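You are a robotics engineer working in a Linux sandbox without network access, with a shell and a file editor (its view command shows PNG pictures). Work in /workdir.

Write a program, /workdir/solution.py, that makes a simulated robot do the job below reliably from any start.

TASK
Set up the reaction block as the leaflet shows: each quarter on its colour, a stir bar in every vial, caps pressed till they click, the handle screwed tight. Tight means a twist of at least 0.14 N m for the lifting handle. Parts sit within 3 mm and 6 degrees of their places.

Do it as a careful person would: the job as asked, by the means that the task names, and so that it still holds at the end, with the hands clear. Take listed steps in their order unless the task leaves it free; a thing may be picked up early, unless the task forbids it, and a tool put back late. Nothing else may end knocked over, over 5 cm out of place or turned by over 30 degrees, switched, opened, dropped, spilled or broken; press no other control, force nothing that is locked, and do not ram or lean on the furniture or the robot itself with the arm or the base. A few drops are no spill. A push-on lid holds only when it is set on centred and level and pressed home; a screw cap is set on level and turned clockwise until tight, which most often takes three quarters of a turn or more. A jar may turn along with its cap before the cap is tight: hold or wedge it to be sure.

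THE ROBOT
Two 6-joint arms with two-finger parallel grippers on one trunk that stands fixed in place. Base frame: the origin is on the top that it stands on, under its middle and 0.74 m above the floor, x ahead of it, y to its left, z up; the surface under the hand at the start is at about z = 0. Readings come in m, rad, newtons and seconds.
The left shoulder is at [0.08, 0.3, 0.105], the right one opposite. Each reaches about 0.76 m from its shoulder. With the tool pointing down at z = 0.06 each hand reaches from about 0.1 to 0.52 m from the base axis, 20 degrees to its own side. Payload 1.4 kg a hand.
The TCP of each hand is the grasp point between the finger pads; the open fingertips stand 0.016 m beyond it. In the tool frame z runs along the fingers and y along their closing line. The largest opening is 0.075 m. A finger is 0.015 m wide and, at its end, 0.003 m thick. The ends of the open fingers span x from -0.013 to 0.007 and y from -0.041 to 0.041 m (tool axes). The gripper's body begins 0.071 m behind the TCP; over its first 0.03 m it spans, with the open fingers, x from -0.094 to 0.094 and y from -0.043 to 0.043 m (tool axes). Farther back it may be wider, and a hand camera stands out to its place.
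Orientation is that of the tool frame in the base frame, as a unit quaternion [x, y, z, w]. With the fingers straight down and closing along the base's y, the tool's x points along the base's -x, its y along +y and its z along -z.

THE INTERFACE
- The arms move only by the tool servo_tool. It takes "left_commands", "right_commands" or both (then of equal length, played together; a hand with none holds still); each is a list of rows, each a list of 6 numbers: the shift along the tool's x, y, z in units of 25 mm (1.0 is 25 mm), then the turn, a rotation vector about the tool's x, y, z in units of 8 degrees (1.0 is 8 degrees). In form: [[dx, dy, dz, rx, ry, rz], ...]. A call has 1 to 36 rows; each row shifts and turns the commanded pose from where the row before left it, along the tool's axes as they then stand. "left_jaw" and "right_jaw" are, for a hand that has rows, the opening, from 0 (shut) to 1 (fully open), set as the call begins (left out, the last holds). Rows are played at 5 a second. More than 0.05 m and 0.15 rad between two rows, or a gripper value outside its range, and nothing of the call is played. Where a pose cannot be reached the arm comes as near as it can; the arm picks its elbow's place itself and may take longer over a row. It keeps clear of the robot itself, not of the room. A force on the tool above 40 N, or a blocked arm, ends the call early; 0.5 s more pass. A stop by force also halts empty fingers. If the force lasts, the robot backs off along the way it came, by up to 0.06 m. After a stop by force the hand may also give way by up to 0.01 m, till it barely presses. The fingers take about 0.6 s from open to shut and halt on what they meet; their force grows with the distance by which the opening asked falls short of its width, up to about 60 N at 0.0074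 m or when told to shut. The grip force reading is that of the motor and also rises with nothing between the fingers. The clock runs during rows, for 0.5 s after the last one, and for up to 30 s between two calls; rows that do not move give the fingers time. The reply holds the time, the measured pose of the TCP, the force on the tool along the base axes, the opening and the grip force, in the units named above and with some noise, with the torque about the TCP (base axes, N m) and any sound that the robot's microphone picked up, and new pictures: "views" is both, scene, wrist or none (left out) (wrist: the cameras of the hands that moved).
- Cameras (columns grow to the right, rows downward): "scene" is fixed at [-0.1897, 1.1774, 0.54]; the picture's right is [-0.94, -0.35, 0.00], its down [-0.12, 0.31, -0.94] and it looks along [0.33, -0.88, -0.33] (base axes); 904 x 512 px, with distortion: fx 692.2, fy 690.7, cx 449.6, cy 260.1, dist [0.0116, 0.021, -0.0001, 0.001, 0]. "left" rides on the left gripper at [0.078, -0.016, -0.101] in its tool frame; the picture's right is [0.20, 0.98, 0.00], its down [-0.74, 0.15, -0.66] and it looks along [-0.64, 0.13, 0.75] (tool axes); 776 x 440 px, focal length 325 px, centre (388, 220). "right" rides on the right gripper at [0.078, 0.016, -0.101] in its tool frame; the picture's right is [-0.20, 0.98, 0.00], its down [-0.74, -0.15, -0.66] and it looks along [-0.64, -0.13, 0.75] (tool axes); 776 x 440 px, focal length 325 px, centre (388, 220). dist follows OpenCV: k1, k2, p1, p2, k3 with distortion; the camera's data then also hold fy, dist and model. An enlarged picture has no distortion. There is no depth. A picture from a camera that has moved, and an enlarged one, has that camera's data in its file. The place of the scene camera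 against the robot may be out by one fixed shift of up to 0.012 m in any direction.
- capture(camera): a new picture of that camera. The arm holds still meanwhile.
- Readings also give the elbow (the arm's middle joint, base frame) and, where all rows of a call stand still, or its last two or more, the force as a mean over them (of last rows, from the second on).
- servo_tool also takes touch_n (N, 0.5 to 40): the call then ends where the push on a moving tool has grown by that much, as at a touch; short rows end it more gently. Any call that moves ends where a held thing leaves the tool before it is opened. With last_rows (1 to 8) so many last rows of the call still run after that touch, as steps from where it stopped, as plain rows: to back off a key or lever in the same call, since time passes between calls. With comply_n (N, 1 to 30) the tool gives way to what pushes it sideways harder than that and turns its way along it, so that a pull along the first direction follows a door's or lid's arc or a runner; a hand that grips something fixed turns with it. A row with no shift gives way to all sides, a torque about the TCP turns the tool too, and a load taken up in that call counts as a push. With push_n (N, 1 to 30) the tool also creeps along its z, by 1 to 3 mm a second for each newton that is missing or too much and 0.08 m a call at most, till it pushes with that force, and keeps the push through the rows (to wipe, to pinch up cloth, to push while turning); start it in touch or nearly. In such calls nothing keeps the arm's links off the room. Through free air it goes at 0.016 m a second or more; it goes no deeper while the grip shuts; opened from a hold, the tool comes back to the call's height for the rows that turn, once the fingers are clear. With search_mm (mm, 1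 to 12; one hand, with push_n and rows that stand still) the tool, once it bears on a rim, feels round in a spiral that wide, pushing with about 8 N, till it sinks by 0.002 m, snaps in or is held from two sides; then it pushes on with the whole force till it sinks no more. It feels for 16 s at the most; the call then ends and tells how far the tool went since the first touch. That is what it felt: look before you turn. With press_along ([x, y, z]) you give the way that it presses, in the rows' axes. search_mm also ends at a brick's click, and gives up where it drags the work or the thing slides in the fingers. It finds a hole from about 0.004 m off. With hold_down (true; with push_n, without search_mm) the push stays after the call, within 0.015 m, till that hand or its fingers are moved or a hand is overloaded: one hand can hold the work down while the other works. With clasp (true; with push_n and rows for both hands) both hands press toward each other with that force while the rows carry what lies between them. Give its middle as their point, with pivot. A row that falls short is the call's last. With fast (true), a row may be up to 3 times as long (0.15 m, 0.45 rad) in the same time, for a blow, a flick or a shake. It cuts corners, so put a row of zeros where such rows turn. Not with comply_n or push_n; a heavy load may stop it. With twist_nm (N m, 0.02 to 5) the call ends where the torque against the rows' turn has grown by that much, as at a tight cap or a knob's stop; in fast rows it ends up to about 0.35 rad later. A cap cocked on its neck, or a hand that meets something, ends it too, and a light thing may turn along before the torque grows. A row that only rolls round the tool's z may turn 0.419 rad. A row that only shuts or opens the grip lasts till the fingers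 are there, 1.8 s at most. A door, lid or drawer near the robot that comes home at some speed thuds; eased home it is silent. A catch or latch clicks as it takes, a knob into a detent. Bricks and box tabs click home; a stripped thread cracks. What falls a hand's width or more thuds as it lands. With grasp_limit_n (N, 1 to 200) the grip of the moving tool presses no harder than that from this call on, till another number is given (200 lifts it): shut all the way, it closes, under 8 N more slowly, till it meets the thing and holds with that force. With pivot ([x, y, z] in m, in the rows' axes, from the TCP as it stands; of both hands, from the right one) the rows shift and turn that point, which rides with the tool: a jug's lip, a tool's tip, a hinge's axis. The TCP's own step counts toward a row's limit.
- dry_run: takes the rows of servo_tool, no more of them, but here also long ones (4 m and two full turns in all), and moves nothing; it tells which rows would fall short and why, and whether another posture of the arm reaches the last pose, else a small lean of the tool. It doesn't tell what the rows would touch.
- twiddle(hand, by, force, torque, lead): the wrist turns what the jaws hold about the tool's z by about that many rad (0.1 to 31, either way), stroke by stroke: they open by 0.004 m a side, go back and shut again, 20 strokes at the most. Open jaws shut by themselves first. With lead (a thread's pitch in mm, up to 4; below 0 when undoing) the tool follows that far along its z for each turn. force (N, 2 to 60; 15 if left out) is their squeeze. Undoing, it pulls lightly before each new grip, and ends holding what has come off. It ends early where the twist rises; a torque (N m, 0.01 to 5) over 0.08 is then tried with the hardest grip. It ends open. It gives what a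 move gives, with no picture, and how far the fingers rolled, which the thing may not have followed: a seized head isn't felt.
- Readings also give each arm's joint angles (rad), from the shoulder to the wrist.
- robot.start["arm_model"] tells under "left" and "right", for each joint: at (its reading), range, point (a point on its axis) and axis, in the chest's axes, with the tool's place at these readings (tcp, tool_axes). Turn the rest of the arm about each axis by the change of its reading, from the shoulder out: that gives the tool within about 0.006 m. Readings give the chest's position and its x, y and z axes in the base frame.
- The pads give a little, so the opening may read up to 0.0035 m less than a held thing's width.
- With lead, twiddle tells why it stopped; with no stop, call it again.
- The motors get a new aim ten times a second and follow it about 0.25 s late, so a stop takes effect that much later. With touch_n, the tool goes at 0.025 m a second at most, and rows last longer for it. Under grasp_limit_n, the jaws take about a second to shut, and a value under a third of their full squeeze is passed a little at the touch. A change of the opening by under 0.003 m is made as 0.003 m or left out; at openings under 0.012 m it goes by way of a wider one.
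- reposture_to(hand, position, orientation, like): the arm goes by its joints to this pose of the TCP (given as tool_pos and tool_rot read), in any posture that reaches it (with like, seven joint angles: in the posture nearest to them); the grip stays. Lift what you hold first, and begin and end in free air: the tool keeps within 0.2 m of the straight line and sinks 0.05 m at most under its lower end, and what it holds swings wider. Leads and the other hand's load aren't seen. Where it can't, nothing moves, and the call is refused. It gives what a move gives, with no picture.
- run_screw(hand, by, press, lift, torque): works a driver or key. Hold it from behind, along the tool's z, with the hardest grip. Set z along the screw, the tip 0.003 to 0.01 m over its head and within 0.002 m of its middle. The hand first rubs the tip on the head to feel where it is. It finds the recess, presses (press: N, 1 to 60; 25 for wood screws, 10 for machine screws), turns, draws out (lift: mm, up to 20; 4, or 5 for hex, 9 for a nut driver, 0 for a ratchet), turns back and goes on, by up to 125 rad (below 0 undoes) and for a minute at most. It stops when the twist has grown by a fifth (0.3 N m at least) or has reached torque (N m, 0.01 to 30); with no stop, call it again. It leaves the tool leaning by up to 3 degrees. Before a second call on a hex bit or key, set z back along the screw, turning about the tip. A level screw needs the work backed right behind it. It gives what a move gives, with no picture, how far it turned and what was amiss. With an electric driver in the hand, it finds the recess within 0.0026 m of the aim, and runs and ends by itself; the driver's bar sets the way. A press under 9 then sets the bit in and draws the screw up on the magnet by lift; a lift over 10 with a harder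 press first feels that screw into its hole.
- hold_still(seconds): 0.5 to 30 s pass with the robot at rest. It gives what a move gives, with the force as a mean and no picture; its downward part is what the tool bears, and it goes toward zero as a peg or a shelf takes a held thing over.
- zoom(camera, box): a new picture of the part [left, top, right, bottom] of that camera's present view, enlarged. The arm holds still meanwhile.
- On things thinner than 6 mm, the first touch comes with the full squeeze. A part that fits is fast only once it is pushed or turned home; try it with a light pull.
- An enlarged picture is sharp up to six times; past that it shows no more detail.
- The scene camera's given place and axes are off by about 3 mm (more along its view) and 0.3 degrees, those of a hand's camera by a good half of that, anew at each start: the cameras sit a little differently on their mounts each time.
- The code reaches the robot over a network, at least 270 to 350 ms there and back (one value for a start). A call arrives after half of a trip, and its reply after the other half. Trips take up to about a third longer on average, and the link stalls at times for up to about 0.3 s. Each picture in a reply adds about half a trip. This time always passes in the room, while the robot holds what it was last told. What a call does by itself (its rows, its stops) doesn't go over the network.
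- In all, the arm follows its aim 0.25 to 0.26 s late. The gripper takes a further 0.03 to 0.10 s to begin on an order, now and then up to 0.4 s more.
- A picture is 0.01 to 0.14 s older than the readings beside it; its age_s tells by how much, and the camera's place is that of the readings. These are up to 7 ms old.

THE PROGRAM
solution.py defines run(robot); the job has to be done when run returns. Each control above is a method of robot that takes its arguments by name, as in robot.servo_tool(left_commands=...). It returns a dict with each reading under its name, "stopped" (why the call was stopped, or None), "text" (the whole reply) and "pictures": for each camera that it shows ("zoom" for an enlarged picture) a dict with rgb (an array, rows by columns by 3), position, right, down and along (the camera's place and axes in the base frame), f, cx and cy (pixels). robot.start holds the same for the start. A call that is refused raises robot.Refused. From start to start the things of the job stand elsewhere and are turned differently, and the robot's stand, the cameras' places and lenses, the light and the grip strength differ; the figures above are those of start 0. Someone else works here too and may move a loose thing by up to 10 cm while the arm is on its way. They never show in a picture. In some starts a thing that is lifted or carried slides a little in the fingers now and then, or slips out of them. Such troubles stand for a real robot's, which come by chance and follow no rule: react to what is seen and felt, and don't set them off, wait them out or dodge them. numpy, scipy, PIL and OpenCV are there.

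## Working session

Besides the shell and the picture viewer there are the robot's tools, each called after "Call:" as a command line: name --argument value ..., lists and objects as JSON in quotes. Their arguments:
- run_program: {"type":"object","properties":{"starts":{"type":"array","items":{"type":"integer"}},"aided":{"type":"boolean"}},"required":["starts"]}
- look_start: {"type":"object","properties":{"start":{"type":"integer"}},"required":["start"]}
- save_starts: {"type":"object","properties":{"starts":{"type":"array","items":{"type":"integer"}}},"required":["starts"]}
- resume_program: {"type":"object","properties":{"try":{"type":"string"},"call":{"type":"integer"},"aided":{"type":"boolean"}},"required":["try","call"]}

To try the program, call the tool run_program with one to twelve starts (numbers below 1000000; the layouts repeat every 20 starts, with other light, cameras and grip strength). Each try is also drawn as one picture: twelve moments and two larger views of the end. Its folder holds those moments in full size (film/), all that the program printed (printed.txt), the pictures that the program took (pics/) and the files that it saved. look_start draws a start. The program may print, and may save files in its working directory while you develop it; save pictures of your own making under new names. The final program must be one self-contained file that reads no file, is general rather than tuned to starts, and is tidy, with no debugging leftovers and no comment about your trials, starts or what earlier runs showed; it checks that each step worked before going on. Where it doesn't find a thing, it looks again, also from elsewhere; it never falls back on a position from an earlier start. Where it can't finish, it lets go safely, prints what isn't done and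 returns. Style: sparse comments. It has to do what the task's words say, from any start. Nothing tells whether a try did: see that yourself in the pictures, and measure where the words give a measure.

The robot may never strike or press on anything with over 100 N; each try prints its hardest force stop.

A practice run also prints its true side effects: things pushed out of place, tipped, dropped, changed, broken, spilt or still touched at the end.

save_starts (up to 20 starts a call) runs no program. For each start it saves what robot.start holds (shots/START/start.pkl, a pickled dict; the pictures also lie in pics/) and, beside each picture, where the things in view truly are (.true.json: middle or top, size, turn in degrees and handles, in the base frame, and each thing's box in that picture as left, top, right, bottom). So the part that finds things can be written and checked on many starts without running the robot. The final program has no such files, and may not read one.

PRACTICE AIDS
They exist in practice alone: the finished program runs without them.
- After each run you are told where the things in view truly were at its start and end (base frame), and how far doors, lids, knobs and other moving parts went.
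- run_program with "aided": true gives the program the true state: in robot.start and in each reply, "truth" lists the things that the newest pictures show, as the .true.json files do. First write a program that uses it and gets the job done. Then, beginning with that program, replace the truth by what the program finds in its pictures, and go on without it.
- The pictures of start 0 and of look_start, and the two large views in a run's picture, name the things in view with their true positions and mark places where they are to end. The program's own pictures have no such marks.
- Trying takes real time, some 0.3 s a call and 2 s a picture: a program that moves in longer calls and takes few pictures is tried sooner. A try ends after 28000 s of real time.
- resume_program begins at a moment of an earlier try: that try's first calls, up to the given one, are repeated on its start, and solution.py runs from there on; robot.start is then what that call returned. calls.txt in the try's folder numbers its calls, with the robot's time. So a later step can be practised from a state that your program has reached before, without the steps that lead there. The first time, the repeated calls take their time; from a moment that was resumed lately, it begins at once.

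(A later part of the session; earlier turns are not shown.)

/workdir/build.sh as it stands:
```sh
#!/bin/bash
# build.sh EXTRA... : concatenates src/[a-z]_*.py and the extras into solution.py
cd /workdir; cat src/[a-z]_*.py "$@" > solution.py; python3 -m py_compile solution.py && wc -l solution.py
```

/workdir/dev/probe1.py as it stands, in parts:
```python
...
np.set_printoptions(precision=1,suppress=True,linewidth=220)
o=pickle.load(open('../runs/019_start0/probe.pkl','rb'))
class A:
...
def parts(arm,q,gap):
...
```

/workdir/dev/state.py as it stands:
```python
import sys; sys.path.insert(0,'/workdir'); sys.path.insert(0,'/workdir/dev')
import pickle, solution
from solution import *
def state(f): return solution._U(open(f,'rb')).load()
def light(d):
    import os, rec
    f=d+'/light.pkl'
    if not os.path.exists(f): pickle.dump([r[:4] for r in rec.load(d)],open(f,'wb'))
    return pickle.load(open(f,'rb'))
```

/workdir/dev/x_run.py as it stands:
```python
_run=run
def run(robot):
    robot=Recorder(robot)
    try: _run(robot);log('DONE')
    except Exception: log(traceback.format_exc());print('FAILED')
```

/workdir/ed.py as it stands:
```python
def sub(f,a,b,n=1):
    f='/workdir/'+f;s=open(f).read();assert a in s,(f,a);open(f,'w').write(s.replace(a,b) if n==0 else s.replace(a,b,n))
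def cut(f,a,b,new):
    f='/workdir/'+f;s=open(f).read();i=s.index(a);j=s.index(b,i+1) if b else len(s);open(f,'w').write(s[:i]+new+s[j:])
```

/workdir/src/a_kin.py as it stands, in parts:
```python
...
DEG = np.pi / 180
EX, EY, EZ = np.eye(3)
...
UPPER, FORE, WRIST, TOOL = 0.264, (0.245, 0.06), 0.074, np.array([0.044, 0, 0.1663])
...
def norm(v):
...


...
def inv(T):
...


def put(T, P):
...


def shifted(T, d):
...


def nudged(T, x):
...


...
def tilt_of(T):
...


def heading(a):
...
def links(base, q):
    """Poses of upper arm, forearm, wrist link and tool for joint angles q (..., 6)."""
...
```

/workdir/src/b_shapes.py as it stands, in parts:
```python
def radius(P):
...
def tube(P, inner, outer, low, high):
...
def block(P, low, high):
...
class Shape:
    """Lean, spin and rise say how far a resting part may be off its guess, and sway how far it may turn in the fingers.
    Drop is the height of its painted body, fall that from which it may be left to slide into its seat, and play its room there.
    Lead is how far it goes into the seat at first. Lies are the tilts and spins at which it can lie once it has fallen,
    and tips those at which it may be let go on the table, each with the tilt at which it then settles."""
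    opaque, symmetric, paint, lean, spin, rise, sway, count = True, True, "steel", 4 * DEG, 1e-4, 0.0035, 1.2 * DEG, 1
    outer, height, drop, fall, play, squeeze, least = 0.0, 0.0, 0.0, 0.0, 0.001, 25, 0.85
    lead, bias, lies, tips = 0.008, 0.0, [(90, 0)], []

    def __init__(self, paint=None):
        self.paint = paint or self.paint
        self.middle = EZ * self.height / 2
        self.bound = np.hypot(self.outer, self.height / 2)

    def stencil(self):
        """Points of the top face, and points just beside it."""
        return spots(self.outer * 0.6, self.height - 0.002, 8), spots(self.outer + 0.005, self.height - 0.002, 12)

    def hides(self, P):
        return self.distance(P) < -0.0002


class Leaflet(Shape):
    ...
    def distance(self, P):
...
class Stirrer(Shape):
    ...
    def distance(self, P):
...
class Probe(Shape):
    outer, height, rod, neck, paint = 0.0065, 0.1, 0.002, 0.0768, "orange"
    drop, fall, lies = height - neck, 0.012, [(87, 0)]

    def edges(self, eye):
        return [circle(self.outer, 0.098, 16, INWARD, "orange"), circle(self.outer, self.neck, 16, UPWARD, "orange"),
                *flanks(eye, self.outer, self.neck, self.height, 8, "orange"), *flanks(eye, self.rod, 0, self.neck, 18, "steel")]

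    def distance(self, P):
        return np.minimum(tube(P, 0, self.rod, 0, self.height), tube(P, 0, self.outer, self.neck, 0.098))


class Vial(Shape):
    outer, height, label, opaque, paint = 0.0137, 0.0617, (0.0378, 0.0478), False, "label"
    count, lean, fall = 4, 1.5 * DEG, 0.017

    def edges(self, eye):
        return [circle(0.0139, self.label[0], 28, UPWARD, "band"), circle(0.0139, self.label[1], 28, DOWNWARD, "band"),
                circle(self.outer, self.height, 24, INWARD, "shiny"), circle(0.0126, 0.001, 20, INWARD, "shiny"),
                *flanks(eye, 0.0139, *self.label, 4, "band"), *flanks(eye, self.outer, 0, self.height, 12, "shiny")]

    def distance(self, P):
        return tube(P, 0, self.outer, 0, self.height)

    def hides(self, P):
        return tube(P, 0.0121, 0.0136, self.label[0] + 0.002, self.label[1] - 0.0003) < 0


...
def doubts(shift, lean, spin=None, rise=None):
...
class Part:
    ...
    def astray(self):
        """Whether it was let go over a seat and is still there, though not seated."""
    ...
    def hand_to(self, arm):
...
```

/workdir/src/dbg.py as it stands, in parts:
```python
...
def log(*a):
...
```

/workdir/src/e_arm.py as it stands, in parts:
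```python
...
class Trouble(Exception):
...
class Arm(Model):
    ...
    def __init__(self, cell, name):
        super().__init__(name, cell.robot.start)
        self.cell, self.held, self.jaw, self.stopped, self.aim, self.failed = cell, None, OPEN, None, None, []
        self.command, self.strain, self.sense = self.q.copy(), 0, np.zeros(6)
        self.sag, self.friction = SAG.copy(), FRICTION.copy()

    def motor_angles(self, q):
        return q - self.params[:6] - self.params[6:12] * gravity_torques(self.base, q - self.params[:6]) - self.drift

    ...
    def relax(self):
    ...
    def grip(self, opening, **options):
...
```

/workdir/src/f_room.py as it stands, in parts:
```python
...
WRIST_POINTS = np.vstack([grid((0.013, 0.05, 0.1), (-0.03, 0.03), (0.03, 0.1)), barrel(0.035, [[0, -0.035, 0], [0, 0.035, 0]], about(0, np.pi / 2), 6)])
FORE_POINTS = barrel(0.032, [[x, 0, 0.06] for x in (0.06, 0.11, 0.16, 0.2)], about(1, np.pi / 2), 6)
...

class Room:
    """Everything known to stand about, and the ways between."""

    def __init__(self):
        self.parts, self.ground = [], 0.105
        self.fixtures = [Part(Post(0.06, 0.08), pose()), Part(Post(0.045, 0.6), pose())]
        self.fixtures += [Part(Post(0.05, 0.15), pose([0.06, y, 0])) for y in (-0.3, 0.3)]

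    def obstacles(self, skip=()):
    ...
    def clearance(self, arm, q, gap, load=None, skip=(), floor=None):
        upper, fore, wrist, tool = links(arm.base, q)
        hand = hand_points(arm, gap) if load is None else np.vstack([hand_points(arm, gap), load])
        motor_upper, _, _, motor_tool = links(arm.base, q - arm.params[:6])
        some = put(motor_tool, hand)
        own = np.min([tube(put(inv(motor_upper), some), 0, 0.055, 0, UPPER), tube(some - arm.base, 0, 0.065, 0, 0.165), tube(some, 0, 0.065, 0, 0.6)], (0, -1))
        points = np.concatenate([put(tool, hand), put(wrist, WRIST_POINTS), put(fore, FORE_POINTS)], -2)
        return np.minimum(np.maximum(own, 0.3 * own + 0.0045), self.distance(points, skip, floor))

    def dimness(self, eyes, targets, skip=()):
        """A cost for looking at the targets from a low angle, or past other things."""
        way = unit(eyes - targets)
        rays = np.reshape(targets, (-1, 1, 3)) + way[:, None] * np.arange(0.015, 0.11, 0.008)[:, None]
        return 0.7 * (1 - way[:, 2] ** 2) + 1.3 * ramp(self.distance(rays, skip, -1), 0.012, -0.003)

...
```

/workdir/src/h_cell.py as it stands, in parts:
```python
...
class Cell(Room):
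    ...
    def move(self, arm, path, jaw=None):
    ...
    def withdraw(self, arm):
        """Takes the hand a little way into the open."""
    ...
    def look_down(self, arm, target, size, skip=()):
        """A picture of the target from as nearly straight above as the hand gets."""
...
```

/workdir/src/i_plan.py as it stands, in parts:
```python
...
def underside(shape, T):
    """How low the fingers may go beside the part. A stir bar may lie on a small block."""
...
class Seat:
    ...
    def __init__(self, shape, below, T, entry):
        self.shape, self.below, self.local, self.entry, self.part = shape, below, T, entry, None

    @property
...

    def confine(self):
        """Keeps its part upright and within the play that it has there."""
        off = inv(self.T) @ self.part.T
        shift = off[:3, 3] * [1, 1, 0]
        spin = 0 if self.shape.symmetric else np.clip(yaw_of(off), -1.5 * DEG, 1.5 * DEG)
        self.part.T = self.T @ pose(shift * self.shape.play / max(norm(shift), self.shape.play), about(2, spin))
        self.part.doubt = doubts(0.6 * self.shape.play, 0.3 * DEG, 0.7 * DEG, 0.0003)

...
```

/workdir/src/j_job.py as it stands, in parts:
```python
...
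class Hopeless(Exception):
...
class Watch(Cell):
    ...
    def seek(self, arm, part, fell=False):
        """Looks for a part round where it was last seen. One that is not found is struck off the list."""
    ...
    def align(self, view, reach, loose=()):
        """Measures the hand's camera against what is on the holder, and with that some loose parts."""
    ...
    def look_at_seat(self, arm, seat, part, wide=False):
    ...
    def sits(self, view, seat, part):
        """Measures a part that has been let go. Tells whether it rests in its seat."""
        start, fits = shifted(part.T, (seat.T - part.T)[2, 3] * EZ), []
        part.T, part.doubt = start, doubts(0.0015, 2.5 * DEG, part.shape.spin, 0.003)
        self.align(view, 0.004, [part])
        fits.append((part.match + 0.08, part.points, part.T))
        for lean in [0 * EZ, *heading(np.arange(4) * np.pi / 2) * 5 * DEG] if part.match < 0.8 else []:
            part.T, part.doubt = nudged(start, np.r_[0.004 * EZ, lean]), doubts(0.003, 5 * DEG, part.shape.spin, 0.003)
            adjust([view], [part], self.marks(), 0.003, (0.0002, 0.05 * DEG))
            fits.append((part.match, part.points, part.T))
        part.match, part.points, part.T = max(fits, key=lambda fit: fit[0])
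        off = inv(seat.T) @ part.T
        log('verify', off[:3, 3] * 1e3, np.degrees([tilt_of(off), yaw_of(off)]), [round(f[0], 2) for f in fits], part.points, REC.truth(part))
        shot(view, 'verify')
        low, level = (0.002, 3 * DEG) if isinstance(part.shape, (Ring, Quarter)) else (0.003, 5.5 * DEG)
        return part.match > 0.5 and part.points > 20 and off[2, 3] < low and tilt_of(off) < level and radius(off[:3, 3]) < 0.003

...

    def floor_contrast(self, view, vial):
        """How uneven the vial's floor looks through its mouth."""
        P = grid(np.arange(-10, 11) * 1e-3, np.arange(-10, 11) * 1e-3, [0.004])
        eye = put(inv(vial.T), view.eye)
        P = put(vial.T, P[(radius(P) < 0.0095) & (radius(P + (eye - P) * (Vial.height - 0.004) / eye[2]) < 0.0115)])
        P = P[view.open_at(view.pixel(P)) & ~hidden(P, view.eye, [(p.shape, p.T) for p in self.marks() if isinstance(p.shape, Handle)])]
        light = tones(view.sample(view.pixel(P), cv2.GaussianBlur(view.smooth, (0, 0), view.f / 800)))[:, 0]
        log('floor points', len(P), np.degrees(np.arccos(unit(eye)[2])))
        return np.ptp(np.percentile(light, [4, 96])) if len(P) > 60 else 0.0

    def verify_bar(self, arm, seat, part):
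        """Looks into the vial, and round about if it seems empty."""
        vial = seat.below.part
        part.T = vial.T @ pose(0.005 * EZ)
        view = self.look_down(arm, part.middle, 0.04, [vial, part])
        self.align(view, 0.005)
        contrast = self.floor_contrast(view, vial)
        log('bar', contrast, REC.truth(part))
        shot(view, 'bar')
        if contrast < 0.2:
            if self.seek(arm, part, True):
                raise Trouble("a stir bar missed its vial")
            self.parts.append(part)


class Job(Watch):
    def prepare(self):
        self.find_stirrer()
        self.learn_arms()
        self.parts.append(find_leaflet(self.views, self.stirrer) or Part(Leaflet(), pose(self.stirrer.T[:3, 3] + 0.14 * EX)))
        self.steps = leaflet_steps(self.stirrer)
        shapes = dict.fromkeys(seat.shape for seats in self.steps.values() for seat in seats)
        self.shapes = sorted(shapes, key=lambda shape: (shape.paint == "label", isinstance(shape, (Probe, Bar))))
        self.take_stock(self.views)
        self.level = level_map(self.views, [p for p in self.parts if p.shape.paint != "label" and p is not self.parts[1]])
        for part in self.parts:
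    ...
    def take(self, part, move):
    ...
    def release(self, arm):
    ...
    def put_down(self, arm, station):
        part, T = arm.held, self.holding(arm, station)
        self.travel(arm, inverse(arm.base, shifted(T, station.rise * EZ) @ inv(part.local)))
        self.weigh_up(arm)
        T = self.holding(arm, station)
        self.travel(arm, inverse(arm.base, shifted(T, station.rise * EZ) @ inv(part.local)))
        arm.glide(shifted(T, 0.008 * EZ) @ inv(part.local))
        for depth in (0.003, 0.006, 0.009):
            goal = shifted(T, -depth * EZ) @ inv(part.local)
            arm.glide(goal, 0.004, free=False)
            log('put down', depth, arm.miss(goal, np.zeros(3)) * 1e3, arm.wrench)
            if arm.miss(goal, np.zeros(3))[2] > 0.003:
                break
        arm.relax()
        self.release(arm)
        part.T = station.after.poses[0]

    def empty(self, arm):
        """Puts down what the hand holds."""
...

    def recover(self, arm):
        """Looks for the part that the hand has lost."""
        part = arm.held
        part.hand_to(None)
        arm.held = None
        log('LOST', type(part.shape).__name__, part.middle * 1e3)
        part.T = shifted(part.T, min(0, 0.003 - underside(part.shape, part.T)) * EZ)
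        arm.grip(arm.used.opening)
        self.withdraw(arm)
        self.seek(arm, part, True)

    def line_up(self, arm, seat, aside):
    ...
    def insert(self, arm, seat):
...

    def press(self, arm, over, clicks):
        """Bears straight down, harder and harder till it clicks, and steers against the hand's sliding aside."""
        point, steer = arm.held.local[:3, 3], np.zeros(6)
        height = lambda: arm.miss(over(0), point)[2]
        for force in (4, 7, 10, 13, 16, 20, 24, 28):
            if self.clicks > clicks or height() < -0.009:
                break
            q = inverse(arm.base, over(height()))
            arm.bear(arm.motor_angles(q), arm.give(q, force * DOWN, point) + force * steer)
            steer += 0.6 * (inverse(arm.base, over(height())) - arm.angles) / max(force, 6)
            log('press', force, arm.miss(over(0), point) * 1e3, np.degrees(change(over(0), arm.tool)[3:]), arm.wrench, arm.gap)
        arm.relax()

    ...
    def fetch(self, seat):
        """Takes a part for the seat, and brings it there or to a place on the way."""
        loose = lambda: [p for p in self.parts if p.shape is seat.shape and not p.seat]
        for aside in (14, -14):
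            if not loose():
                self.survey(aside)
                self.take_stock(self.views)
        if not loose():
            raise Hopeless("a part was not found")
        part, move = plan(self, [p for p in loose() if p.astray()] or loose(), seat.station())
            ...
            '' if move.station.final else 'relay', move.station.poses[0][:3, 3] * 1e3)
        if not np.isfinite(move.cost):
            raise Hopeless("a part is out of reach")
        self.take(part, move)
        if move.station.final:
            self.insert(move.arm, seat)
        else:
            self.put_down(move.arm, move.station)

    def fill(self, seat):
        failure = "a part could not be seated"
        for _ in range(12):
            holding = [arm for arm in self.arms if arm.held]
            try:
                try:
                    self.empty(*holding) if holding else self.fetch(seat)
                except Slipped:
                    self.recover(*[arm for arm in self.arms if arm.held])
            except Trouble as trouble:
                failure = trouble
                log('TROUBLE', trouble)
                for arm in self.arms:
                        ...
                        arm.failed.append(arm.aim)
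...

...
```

```bash
cd /workdir; python3 - <<'E'
import sys; sys.path.insert(0,'/workdir')
from ed import *
J='src/j_job.py'
sub(J,'''        start, fits = shifted(part.T, (seat.T - part.T)[2, 3] * EZ), []
        part.T, part.doubt = start, doubts(0.0015, 2.5 * DEG, part.shape.spin, 0.003)
        self.align(view, 0.004, [part])
        fits.append((part.match + 0.08, part.points, part.T))
        for lean in [0 * EZ, *heading(np.arange(4) * np.pi / 2) * 5 * DEG] if part.match < 0.8 else []:
            part.T, part.doubt = nudged(start, np.r_[0.004 * EZ, lean]), doubts(0.003, 5 * DEG, part.shape.spin, 0.003)
''','''        left_at, part.T, part.doubt = part.T, seat.T, doubts(0.0015, 2.5 * DEG, part.shape.spin, 0.003)
        self.align(view, 0.004, [part])
        fits = [(part.match + 0.08, part.points, part.T)]
        leaning = [nudged(seat.T, np.r_[0.004 * EZ, lean]) for lean in [0 * EZ, *heading(np.arange(4) * np.pi / 2) * 5 * DEG]]
        for T in [left_at, *leaning] if part.match < 0.8 else []:
            part.T, part.doubt = T, doubts(0.003, 5 * DEG, part.shape.spin, 0.003)
''',1)
cut(J,'''        low, level = (0.002, 3 * DEG) if isinstance''','''    def floor_contrast''','''        low, level, aside = part.shape.seated
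        return part.match > 0.5 and part.points > 20 and off[2, 3] < low and tilt_of(off) < level and radius(off[:3, 3]) < aside

    def verify(self, arm, seat, part):
        if self.sits(self.look_at_seat(arm, seat, part), seat, part):
            return True
        if self.sits(self.look_down(arm, put(seat.T, seat.entry * EZ), part.shape.bound + 0.03, [part]), seat, part):
            return True
        if part.match < 0.5:
            self.seek(arm, part, True)
        return False

''')
sub(J,'''        if contrast < 0.2:
            if self.seek(arm, part, True):
                raise Trouble("a stir bar missed its vial")
            self.parts.append(part)
''','''        if contrast < 0.2:
            if self.seek(arm, part, True):
                return False
            self.parts.append(part)
        return True

    def judge(self, seat):
        """Looks whether the part that was let go over the seat is in it."""
        part = seat.candidate
        arm = min(self.arms, key=lambda arm: norm(arm.tool[:3, 3] - seat.T[:3, 3]))
        seated = (self.verify_bar if isinstance(part.shape, Bar) else self.verify)(arm, seat, part)
        seat.candidate = None
        if not seated:
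            raise Trouble("a part did not come to rest in its seat")
        seat.take(part)
''',1)
sub(J,'''    def recover(self, arm):
        """Looks for the part that the hand has lost."""
        part = arm.held
        part.hand_to(None)
        arm.held = None
        log('LOST', type(part.shape).__name__, part.middle * 1e3)
        part.T = shifted(part.T, min(0, 0.003 - underside(part.shape, part.T)) * EZ)
        arm.grip(arm.used.opening)
        self.withdraw(arm)
        self.seek(arm, part, True)
''','''    def recover(self, arm, seat):
        """Looks for the part that the hand has lost. One lost over its seat may have dropped into it."""
        part = arm.held
        part.hand_to(None)
        arm.held, part.tried = None, seat
        log('LOST', type(part.shape).__name__, part.middle * 1e3)
        if part.astray() and not isinstance(part.shape, (Cap, Handle)):
            seat.candidate = part
        else:
            part.T = shifted(part.T, min(0, 0.003 - underside(part.shape, part.T)) * EZ)
        arm.grip(arm.used.opening)
        self.withdraw(arm)
        if not seat.candidate:
            self.seek(arm, part, True)
''',1)
cut(J,'''        self.release(arm)
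        if isinstance(part.shape, Bar):
            self.verify_bar''','''    def press(''','''        if isinstance(part.shape, (Cap, Handle)):
            self.release(arm)
            seat.take(part)
        else:
            seat.candidate = part
            self.release(arm)

''')
sub(J,'''        if not np.isfinite(move.cost):
            raise Hopeless("a part is out of reach")
''','''        if not np.isfinite(move.cost):
            if part.astray() and part.shape.fall:
                seat.candidate = part
            else:
                self.seek(min(self.arms, key=lambda arm: norm(arm.base - part.middle)), part, True)
            raise Trouble("a part is out of reach")
''',1)
sub(J,'''        for _ in range(12):
            holding = [arm for arm in self.arms if arm.held]
            try:
                try:
                    self.empty(*holding) if holding else self.fetch(seat)
                except Slipped:
                    self.recover(*[arm for arm in self.arms if arm.held])
''','''        holding = lambda: next((arm for arm in self.arms if arm.held), None)
        for _ in range(20):
            try:
                try:
                    if holding():
                        self.empty(holding())
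                    elif not seat.candidate:
                        self.fetch(seat)
                except Slipped:
                    self.recover(holding(), seat)
                if seat.candidate:
                    self.judge(seat)
''',1)
I='src/i_plan.py'
sub(I,'''self.shape, self.below, self.local, self.entry, self.part = shape, below, T, entry, None
''','''self.shape, self.below, self.local, self.entry = shape, below, T, entry
        self.part = self.candidate = None
''',1)
sub(I,'''    def confine(self):
''','''    def take(self, part):
        self.part, part.seat = part, self
        if not isinstance(part.shape, Bar):
            self.confine()

    def confine(self):
''',1)
B='src/b_shapes.py'
sub(B,'''    and tips those at which it may be let go on the table, each with the tilt at which it then settles."""''','''    and tips those at which it may be let go on the table, each with the tilt at which it then settles.
    Seated tells how high, how tilted and how far aside it may seem to be when it is in its seat."""''',1)
sub(B,'''    lead, bias, lies, tips = 0.008, 0.0, [(90, 0)], []
''','''    lead, bias, lies, tips, seated = 0.008, 0.0, [(90, 0)], [], (0.002, 3 * DEG, 0.003)
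''',1)
sub(B,"drop, fall, lies = height - neck, 0.012, [(87, 0)]","drop, fall, lies, seated = height - neck, 0.012, [(87, 0)], (0.003, 5.5 * DEG, 0.003)",1)
sub(B,"count, lean, fall = 4, 1.5 * DEG, 0.017","count, lean, fall, seated = 4, 1.5 * DEG, 0.017, (0.005, 8 * DEG, 0.006)",1)
F='src/f_room.py'
cut(F,'''        motor_upper, _, _, motor_tool''','''    def dimness''','''        points = np.concatenate([put(tool, hand), put(wrist, WRIST_POINTS), put(fore, FORE_POINTS)], -2)
        own = np.minimum(own_clearance(arm, q, hand), tube(points - arm.base * [1, -1, 1], 0, 0.06, 0, 0.4).min(-1))
        return np.minimum(np.maximum(own, 0.3 * own + 0.004), self.distance(points, skip, floor))

''')
sub(F,'''class Room:''','''def own_clearance(arm, q, hand):
    """Roughly how far the hand is from where the robot stops it, to keep it off the arm's mount, turret and upper arm, and the trunk."""
    q = q - arm.params[:6]
    upper, _, _, tool = links(arm.base, q)
    P = put(tool, hand)
    return np.min([block(P - arm.base, (-0.043, -0.079, -1), (0.043, 0.079, 0.091)), tube(P, 0, 0.06, 0, 0.6),
                   tube(P - arm.base - 0.011 * heading(q[..., :1]), 0, 0.054, 0, 0.145), tube(put(inv(upper), P), 0, 0.041, 0, UPPER)], (0, -1))


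class Room:''',1)
A='src/e_arm.py'
sub(A,'''                self.command, self.strain, self.sense = self.q.copy(), 0, np.zeros(6)
                break
''','''                self.command, self.strain, self.sense = self.q.copy(), 0, np.zeros(6)
                if "would meet" in self.stopped and self.aim is not None:
                    self.failed += [self.aim] * 2
                break
''',1)
E
./build.sh src/dbg.py dev/x_run.py; grep -n "def enter" -A22 src/j_job.py | head -30; grep -n "def insert" -A20 src/j_job.py; cat dev/plan1.py
```

```text
2508 solution.py
422:    def enter(self, arm, seat, aside=0):
423-        """Brings the part into its seat. Each new attempt aims a little otherwise: ahead of the hand, or (imaginary) to its side."""
424-        for attempt, shift in enumerate([0, 1, -1, 1j, -1j, 0, 2, 1 + 1j, 1 - 1j][:9 if isinstance(seat.shape, (Handle, Probe)) else 4]):
425-            try:
426-                over = self.line_up(arm, seat, aside + 0.0009 * shift)
427-                if self.lower(arm, seat, over):
428-                    arm.held.tried = seat
429-                    return over
430-                arm.glide(over(seat.station().rise), free=False)
431-                if attempt:
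432-                    raise Trouble("a part caught on its seat")
433-            except Moved as moved:
434-                log('TROUBLE', moved)
435-            except Trouble as trouble:
436-                log('TROUBLE', trouble)
437-                arm.failed.append(arm.aim)
438-                self.withdraw(arm)
439-                self.weigh_up(arm)
440-        raise Trouble("a part did not go in")
441-
442-    def insert(self, arm, seat):
443-        part = arm.held
444-        if isinstance(part.shape, Cap):
442:    def insert(self, arm, seat):
443-        part = arm.held
444-        if isinstance(part.shape, Cap):
445-            self.click_on(arm, seat)
446-        elif isinstance(part.shape, Handle):
447-            self.screw(arm, self.enter(arm, seat, 0.001))
448-        else:
449-            self.enter(arm, seat)
450-            if not isinstance(part.shape, Bar):
451-                arm.relax()
452-        if isinstance(part.shape, (Cap, Handle)):
453-            self.release(arm)
454-            seat.take(part)
455-        else:
456-            seat.candidate = part
457-            self.release(arm)
458-
459-    def press(self, arm, over, clicks):
460-        """Bears straight down, harder and harder till it clicks, and steers against the hand's sliding aside."""
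461-        point, steer = arm.held.local[:3, 3], np.zeros(6)
462-        height = lambda: arm.miss(over(0), point)[2]
from data import *
import time
def world(s):
    c,truth,G=data(s);lf,keep=pickle.load(open(rundir(s)+'/found.pkl','rb'));c.parts.append(Part(Leaflet(),lf));c.ground=.012;c.steps=S=leaflet_steps(c.stirrer);L=list(S.values())
    KINDS=dict([('ring',L[0][0].shape),*[(x.shape.paint+' q',x.shape) for x in L[1]],('handle',L[2][0].shape),('cap',L[5][0].shape),('probe',L[6][0].shape),('glass',L[3][0].shape),('bar',L[4][0].shape)])
    P=[Part(KINDS[n],T) for n,T in keep];c.parts+=P;c.level=level_map(c.views,[c.stirrer]+[p for p in P if p.shape.paint!="label"]);return c,P
if __name__=='__main__':
  for s in map(int,sys.argv[1:]):
    c,P=world(s);out='%2d'%s;t0=time.time()
    for nm,seats in list(c.steps.items())[:int(os.environ.get("N",9))]:
        seats=list(seats);out+=' |'+nm.split()[-1][:2]
        while seats:
            seat=hardest(c,seats);seats.remove(seat);goal=seat.station();cand=[p for p in P if p.shape is seat.shape and not p.seat];out+=' '
            for k in range(6):
                p,m=plan(c,cand,goal);cand=[p]
                if not np.isfinite(m.cost): out+='INF';break
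                arm=m.arm;out+=arm.name[0]+('%.1f'%m.cost if k==0 else '')
                park=stance(arm,*PARK);g=m.grip;T=m.source@g.T
                if c.route(arm,inverse(arm.base,shifted(T,m.source[:3,:3]@g.back*HOVER)),g.opening,park) is None: out+='!a'
                D=rate(c,arm,p,m.station,[g])[1][0];c.parts.remove(p);arm.held=p;p.local=inv(g.T)
                if c.route(arm,inverse(arm.base,shifted(D@g.T,m.station.rise*EZ)),g.width,inverse(arm.base,shifted(T,.036*EZ))) is None: out+='!b'
                arm.held=None;c.parts.append(p);p.T=D if m.station.final else m.station.after.poses[0]
                if m.station is goal: break
            p.T=goal.poses[0] if nm!='stir bars' else shifted(goal.poses[0],-.063*EZ);p.seat=seat;seat.part=p
    print(out,'t%.0f'%(time.time()-t0),flush=True)
```

```bash
cd /workdir; python3 - <<'E'
import sys; sys.path.insert(0,'/workdir')
from ed import *
J='src/j_job.py'
sub(J,'''                arm.relax()
        if isinstance(part.shape, (Cap, Handle)):
            self.release(arm)
            seat.take(part)
        else:
            seat.candidate = part
            self.release(arm)
''','''                arm.relax()
            seat.candidate = part
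        self.release(arm)
        if not seat.candidate:
            seat.take(part)
''',1)
E
./build.sh src/dbg.py dev/x_run.py; cd dev; (python3 plan1.py 0 2 4 6 8 10 12 14 16 18 > /tmp/pa.txt 2>&1 &); timeout 570 python3 plan1.py 1 3 5 7 9 11 13 15 17 19 > /tmp/pb.txt 2>&1; cat /tmp/pa.txt /tmp/pb.txt
```

```text
2506 solution.py
Traceback (most recent call last):
  File "/workdir/dev/plan1.py", line 9, in <module>
    c,P=world(s);out='%2d'%s;t0=time.time()
        ~~~~~^^^
  File "/workdir/dev/plan1.py", line 4, in world
    c,truth,G=data(s);lf,keep=pickle.load(open(rundir(s)+'/found.pkl','rb'));c.parts.append(Part(Leaflet(),lf));c.ground=.012;c.steps=S=leaflet_steps(c.stirrer);L=list(S.values())
              ~~~~^^^
  File "/workdir/dev/data.py", line 15, in data
    c=Cell(Fake);P,T=pickle.load(open(d+'/cal2.pkl','rb'));truth={}
                                 ~~~~^^^^^^^^^^^^^^^^^^^^
FileNotFoundError: [Errno 2] No such file or directory: '/workdir/runs/019_start0/cal2.pkl'
 1 |ri l1.8 |qu l3.0 l2.3 l1.9 l4.1l |ha l0.6 |vi l1.5 l1.1 r1.7 r2.6 |ba l1.6 l2.5 l1.6 r1.1 |ca l2.9 r3.6 r3.1l r1.5 |pr l0.8 t52
 3 |ri l1.8 |qu l0.9 l2.1 l1.8 l4.2l |ha l0.5 |vi l1.3 r1.7 r3.2 l8.2lr |ba l1.1 l1.3 r1.5 r2.2 |ca l2.1 r3.0 r2.6 r1.0 |pr l0.9 t82
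 5 |ri l1.8 |qu l1.1 l1.3 l4.1l l4.3l |ha l0.7 |vi l2.3 r1.7 r1.6 r6.1l |ba l1.4 l2.5 r2.1 r1.1 |ca r3.1 l1.3 r2.6 r1.6 |pr r1.1 t57
 7 |ri l1.8 |qu l1.5 l1.9 l2.0 l1.8 |ha l0.6 |vi l1.8 l1.2 r1.5 r0.9 |ba l1.8 l1.2 r1.8 r1.2 |ca l3.5 r3.2l r2.6 r1.5 |pr l0.8 t40
 9 |ri l1.8 |qu l0.9 l1.8 l1.9 l3.5 |ha l0.5 |vi l2.5 l1.6 r1.7 r6.5r |ba l1.7 l1.2 r2.7 r1.1 |ca l2.9 r3.7 l3.0 r1.5 |pr l0.8 t57
11 |ri l1.8 |qu l0.9 l2.7 l4.2l l1.7 |ha l0.5 |vi l1.9 r1.4 r1.3 r3.2 |ba l1.6 r1.4 l1.2 r1.1 |ca l3.0 l2.3 r2.5 r1.0 |pr l0.8 t56
13 |ri l1.8 |qu l1.0 l1.6 l2.0 l1.8 |ha l0.5 |vi l1.7 l1.7 r1.8 r0.9 |ba l1.8 l1.2 r2.2 r1.2 |ca l2.7 l1.2 r2.9 r1.4 |pr l0.7 t41
15 |ri l1.8 |qu l1.1 r1.3 l1.9 l1.8 |ha l0.6 |vi l1.5 r1.5 r1.2 r6.5r |ba l1.9 r1.6 r1.2 r1.3 |ca l1.1 r2.3 r1.9 r1.0 |pr r0.7 t71
17 |ri l1.8 |qu l3.5l l2.8 l1.8 l1.8 |ha l0.5 |vi l2.0 r1.4 r0.9 r3.3 |ba l2.0 r1.0 r0.9 r0.8 |ca r2.3 l1.0 r1.6 r1.0 |pr r0.6 t60
```

```bash
cd /workdir; grep -n rundir dev/data.py | head -2; mkdir -p old/probe; mv runs/019_start0/* old/probe/; sed -i "s#../runs/019_start0/probe.pkl#../old/probe/probe.pkl#" dev/probe1.py; mv runs/019_start0 runs/019_probe; cd dev; (nice python3 plan1.py 0 2 4 6 8 10 12 14 16 18 19 > /tmp/pa.txt 2>&1 &) ; sleep 1
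```

```text
4:def rundir(s): return sorted(glob.glob(f'/workdir/runs/0[01][089]_start{s}'))[-1]
6:    d=rundir(s);V,T=views(d,cal=False);arms=[V[2].arm,V[18].arm]
```

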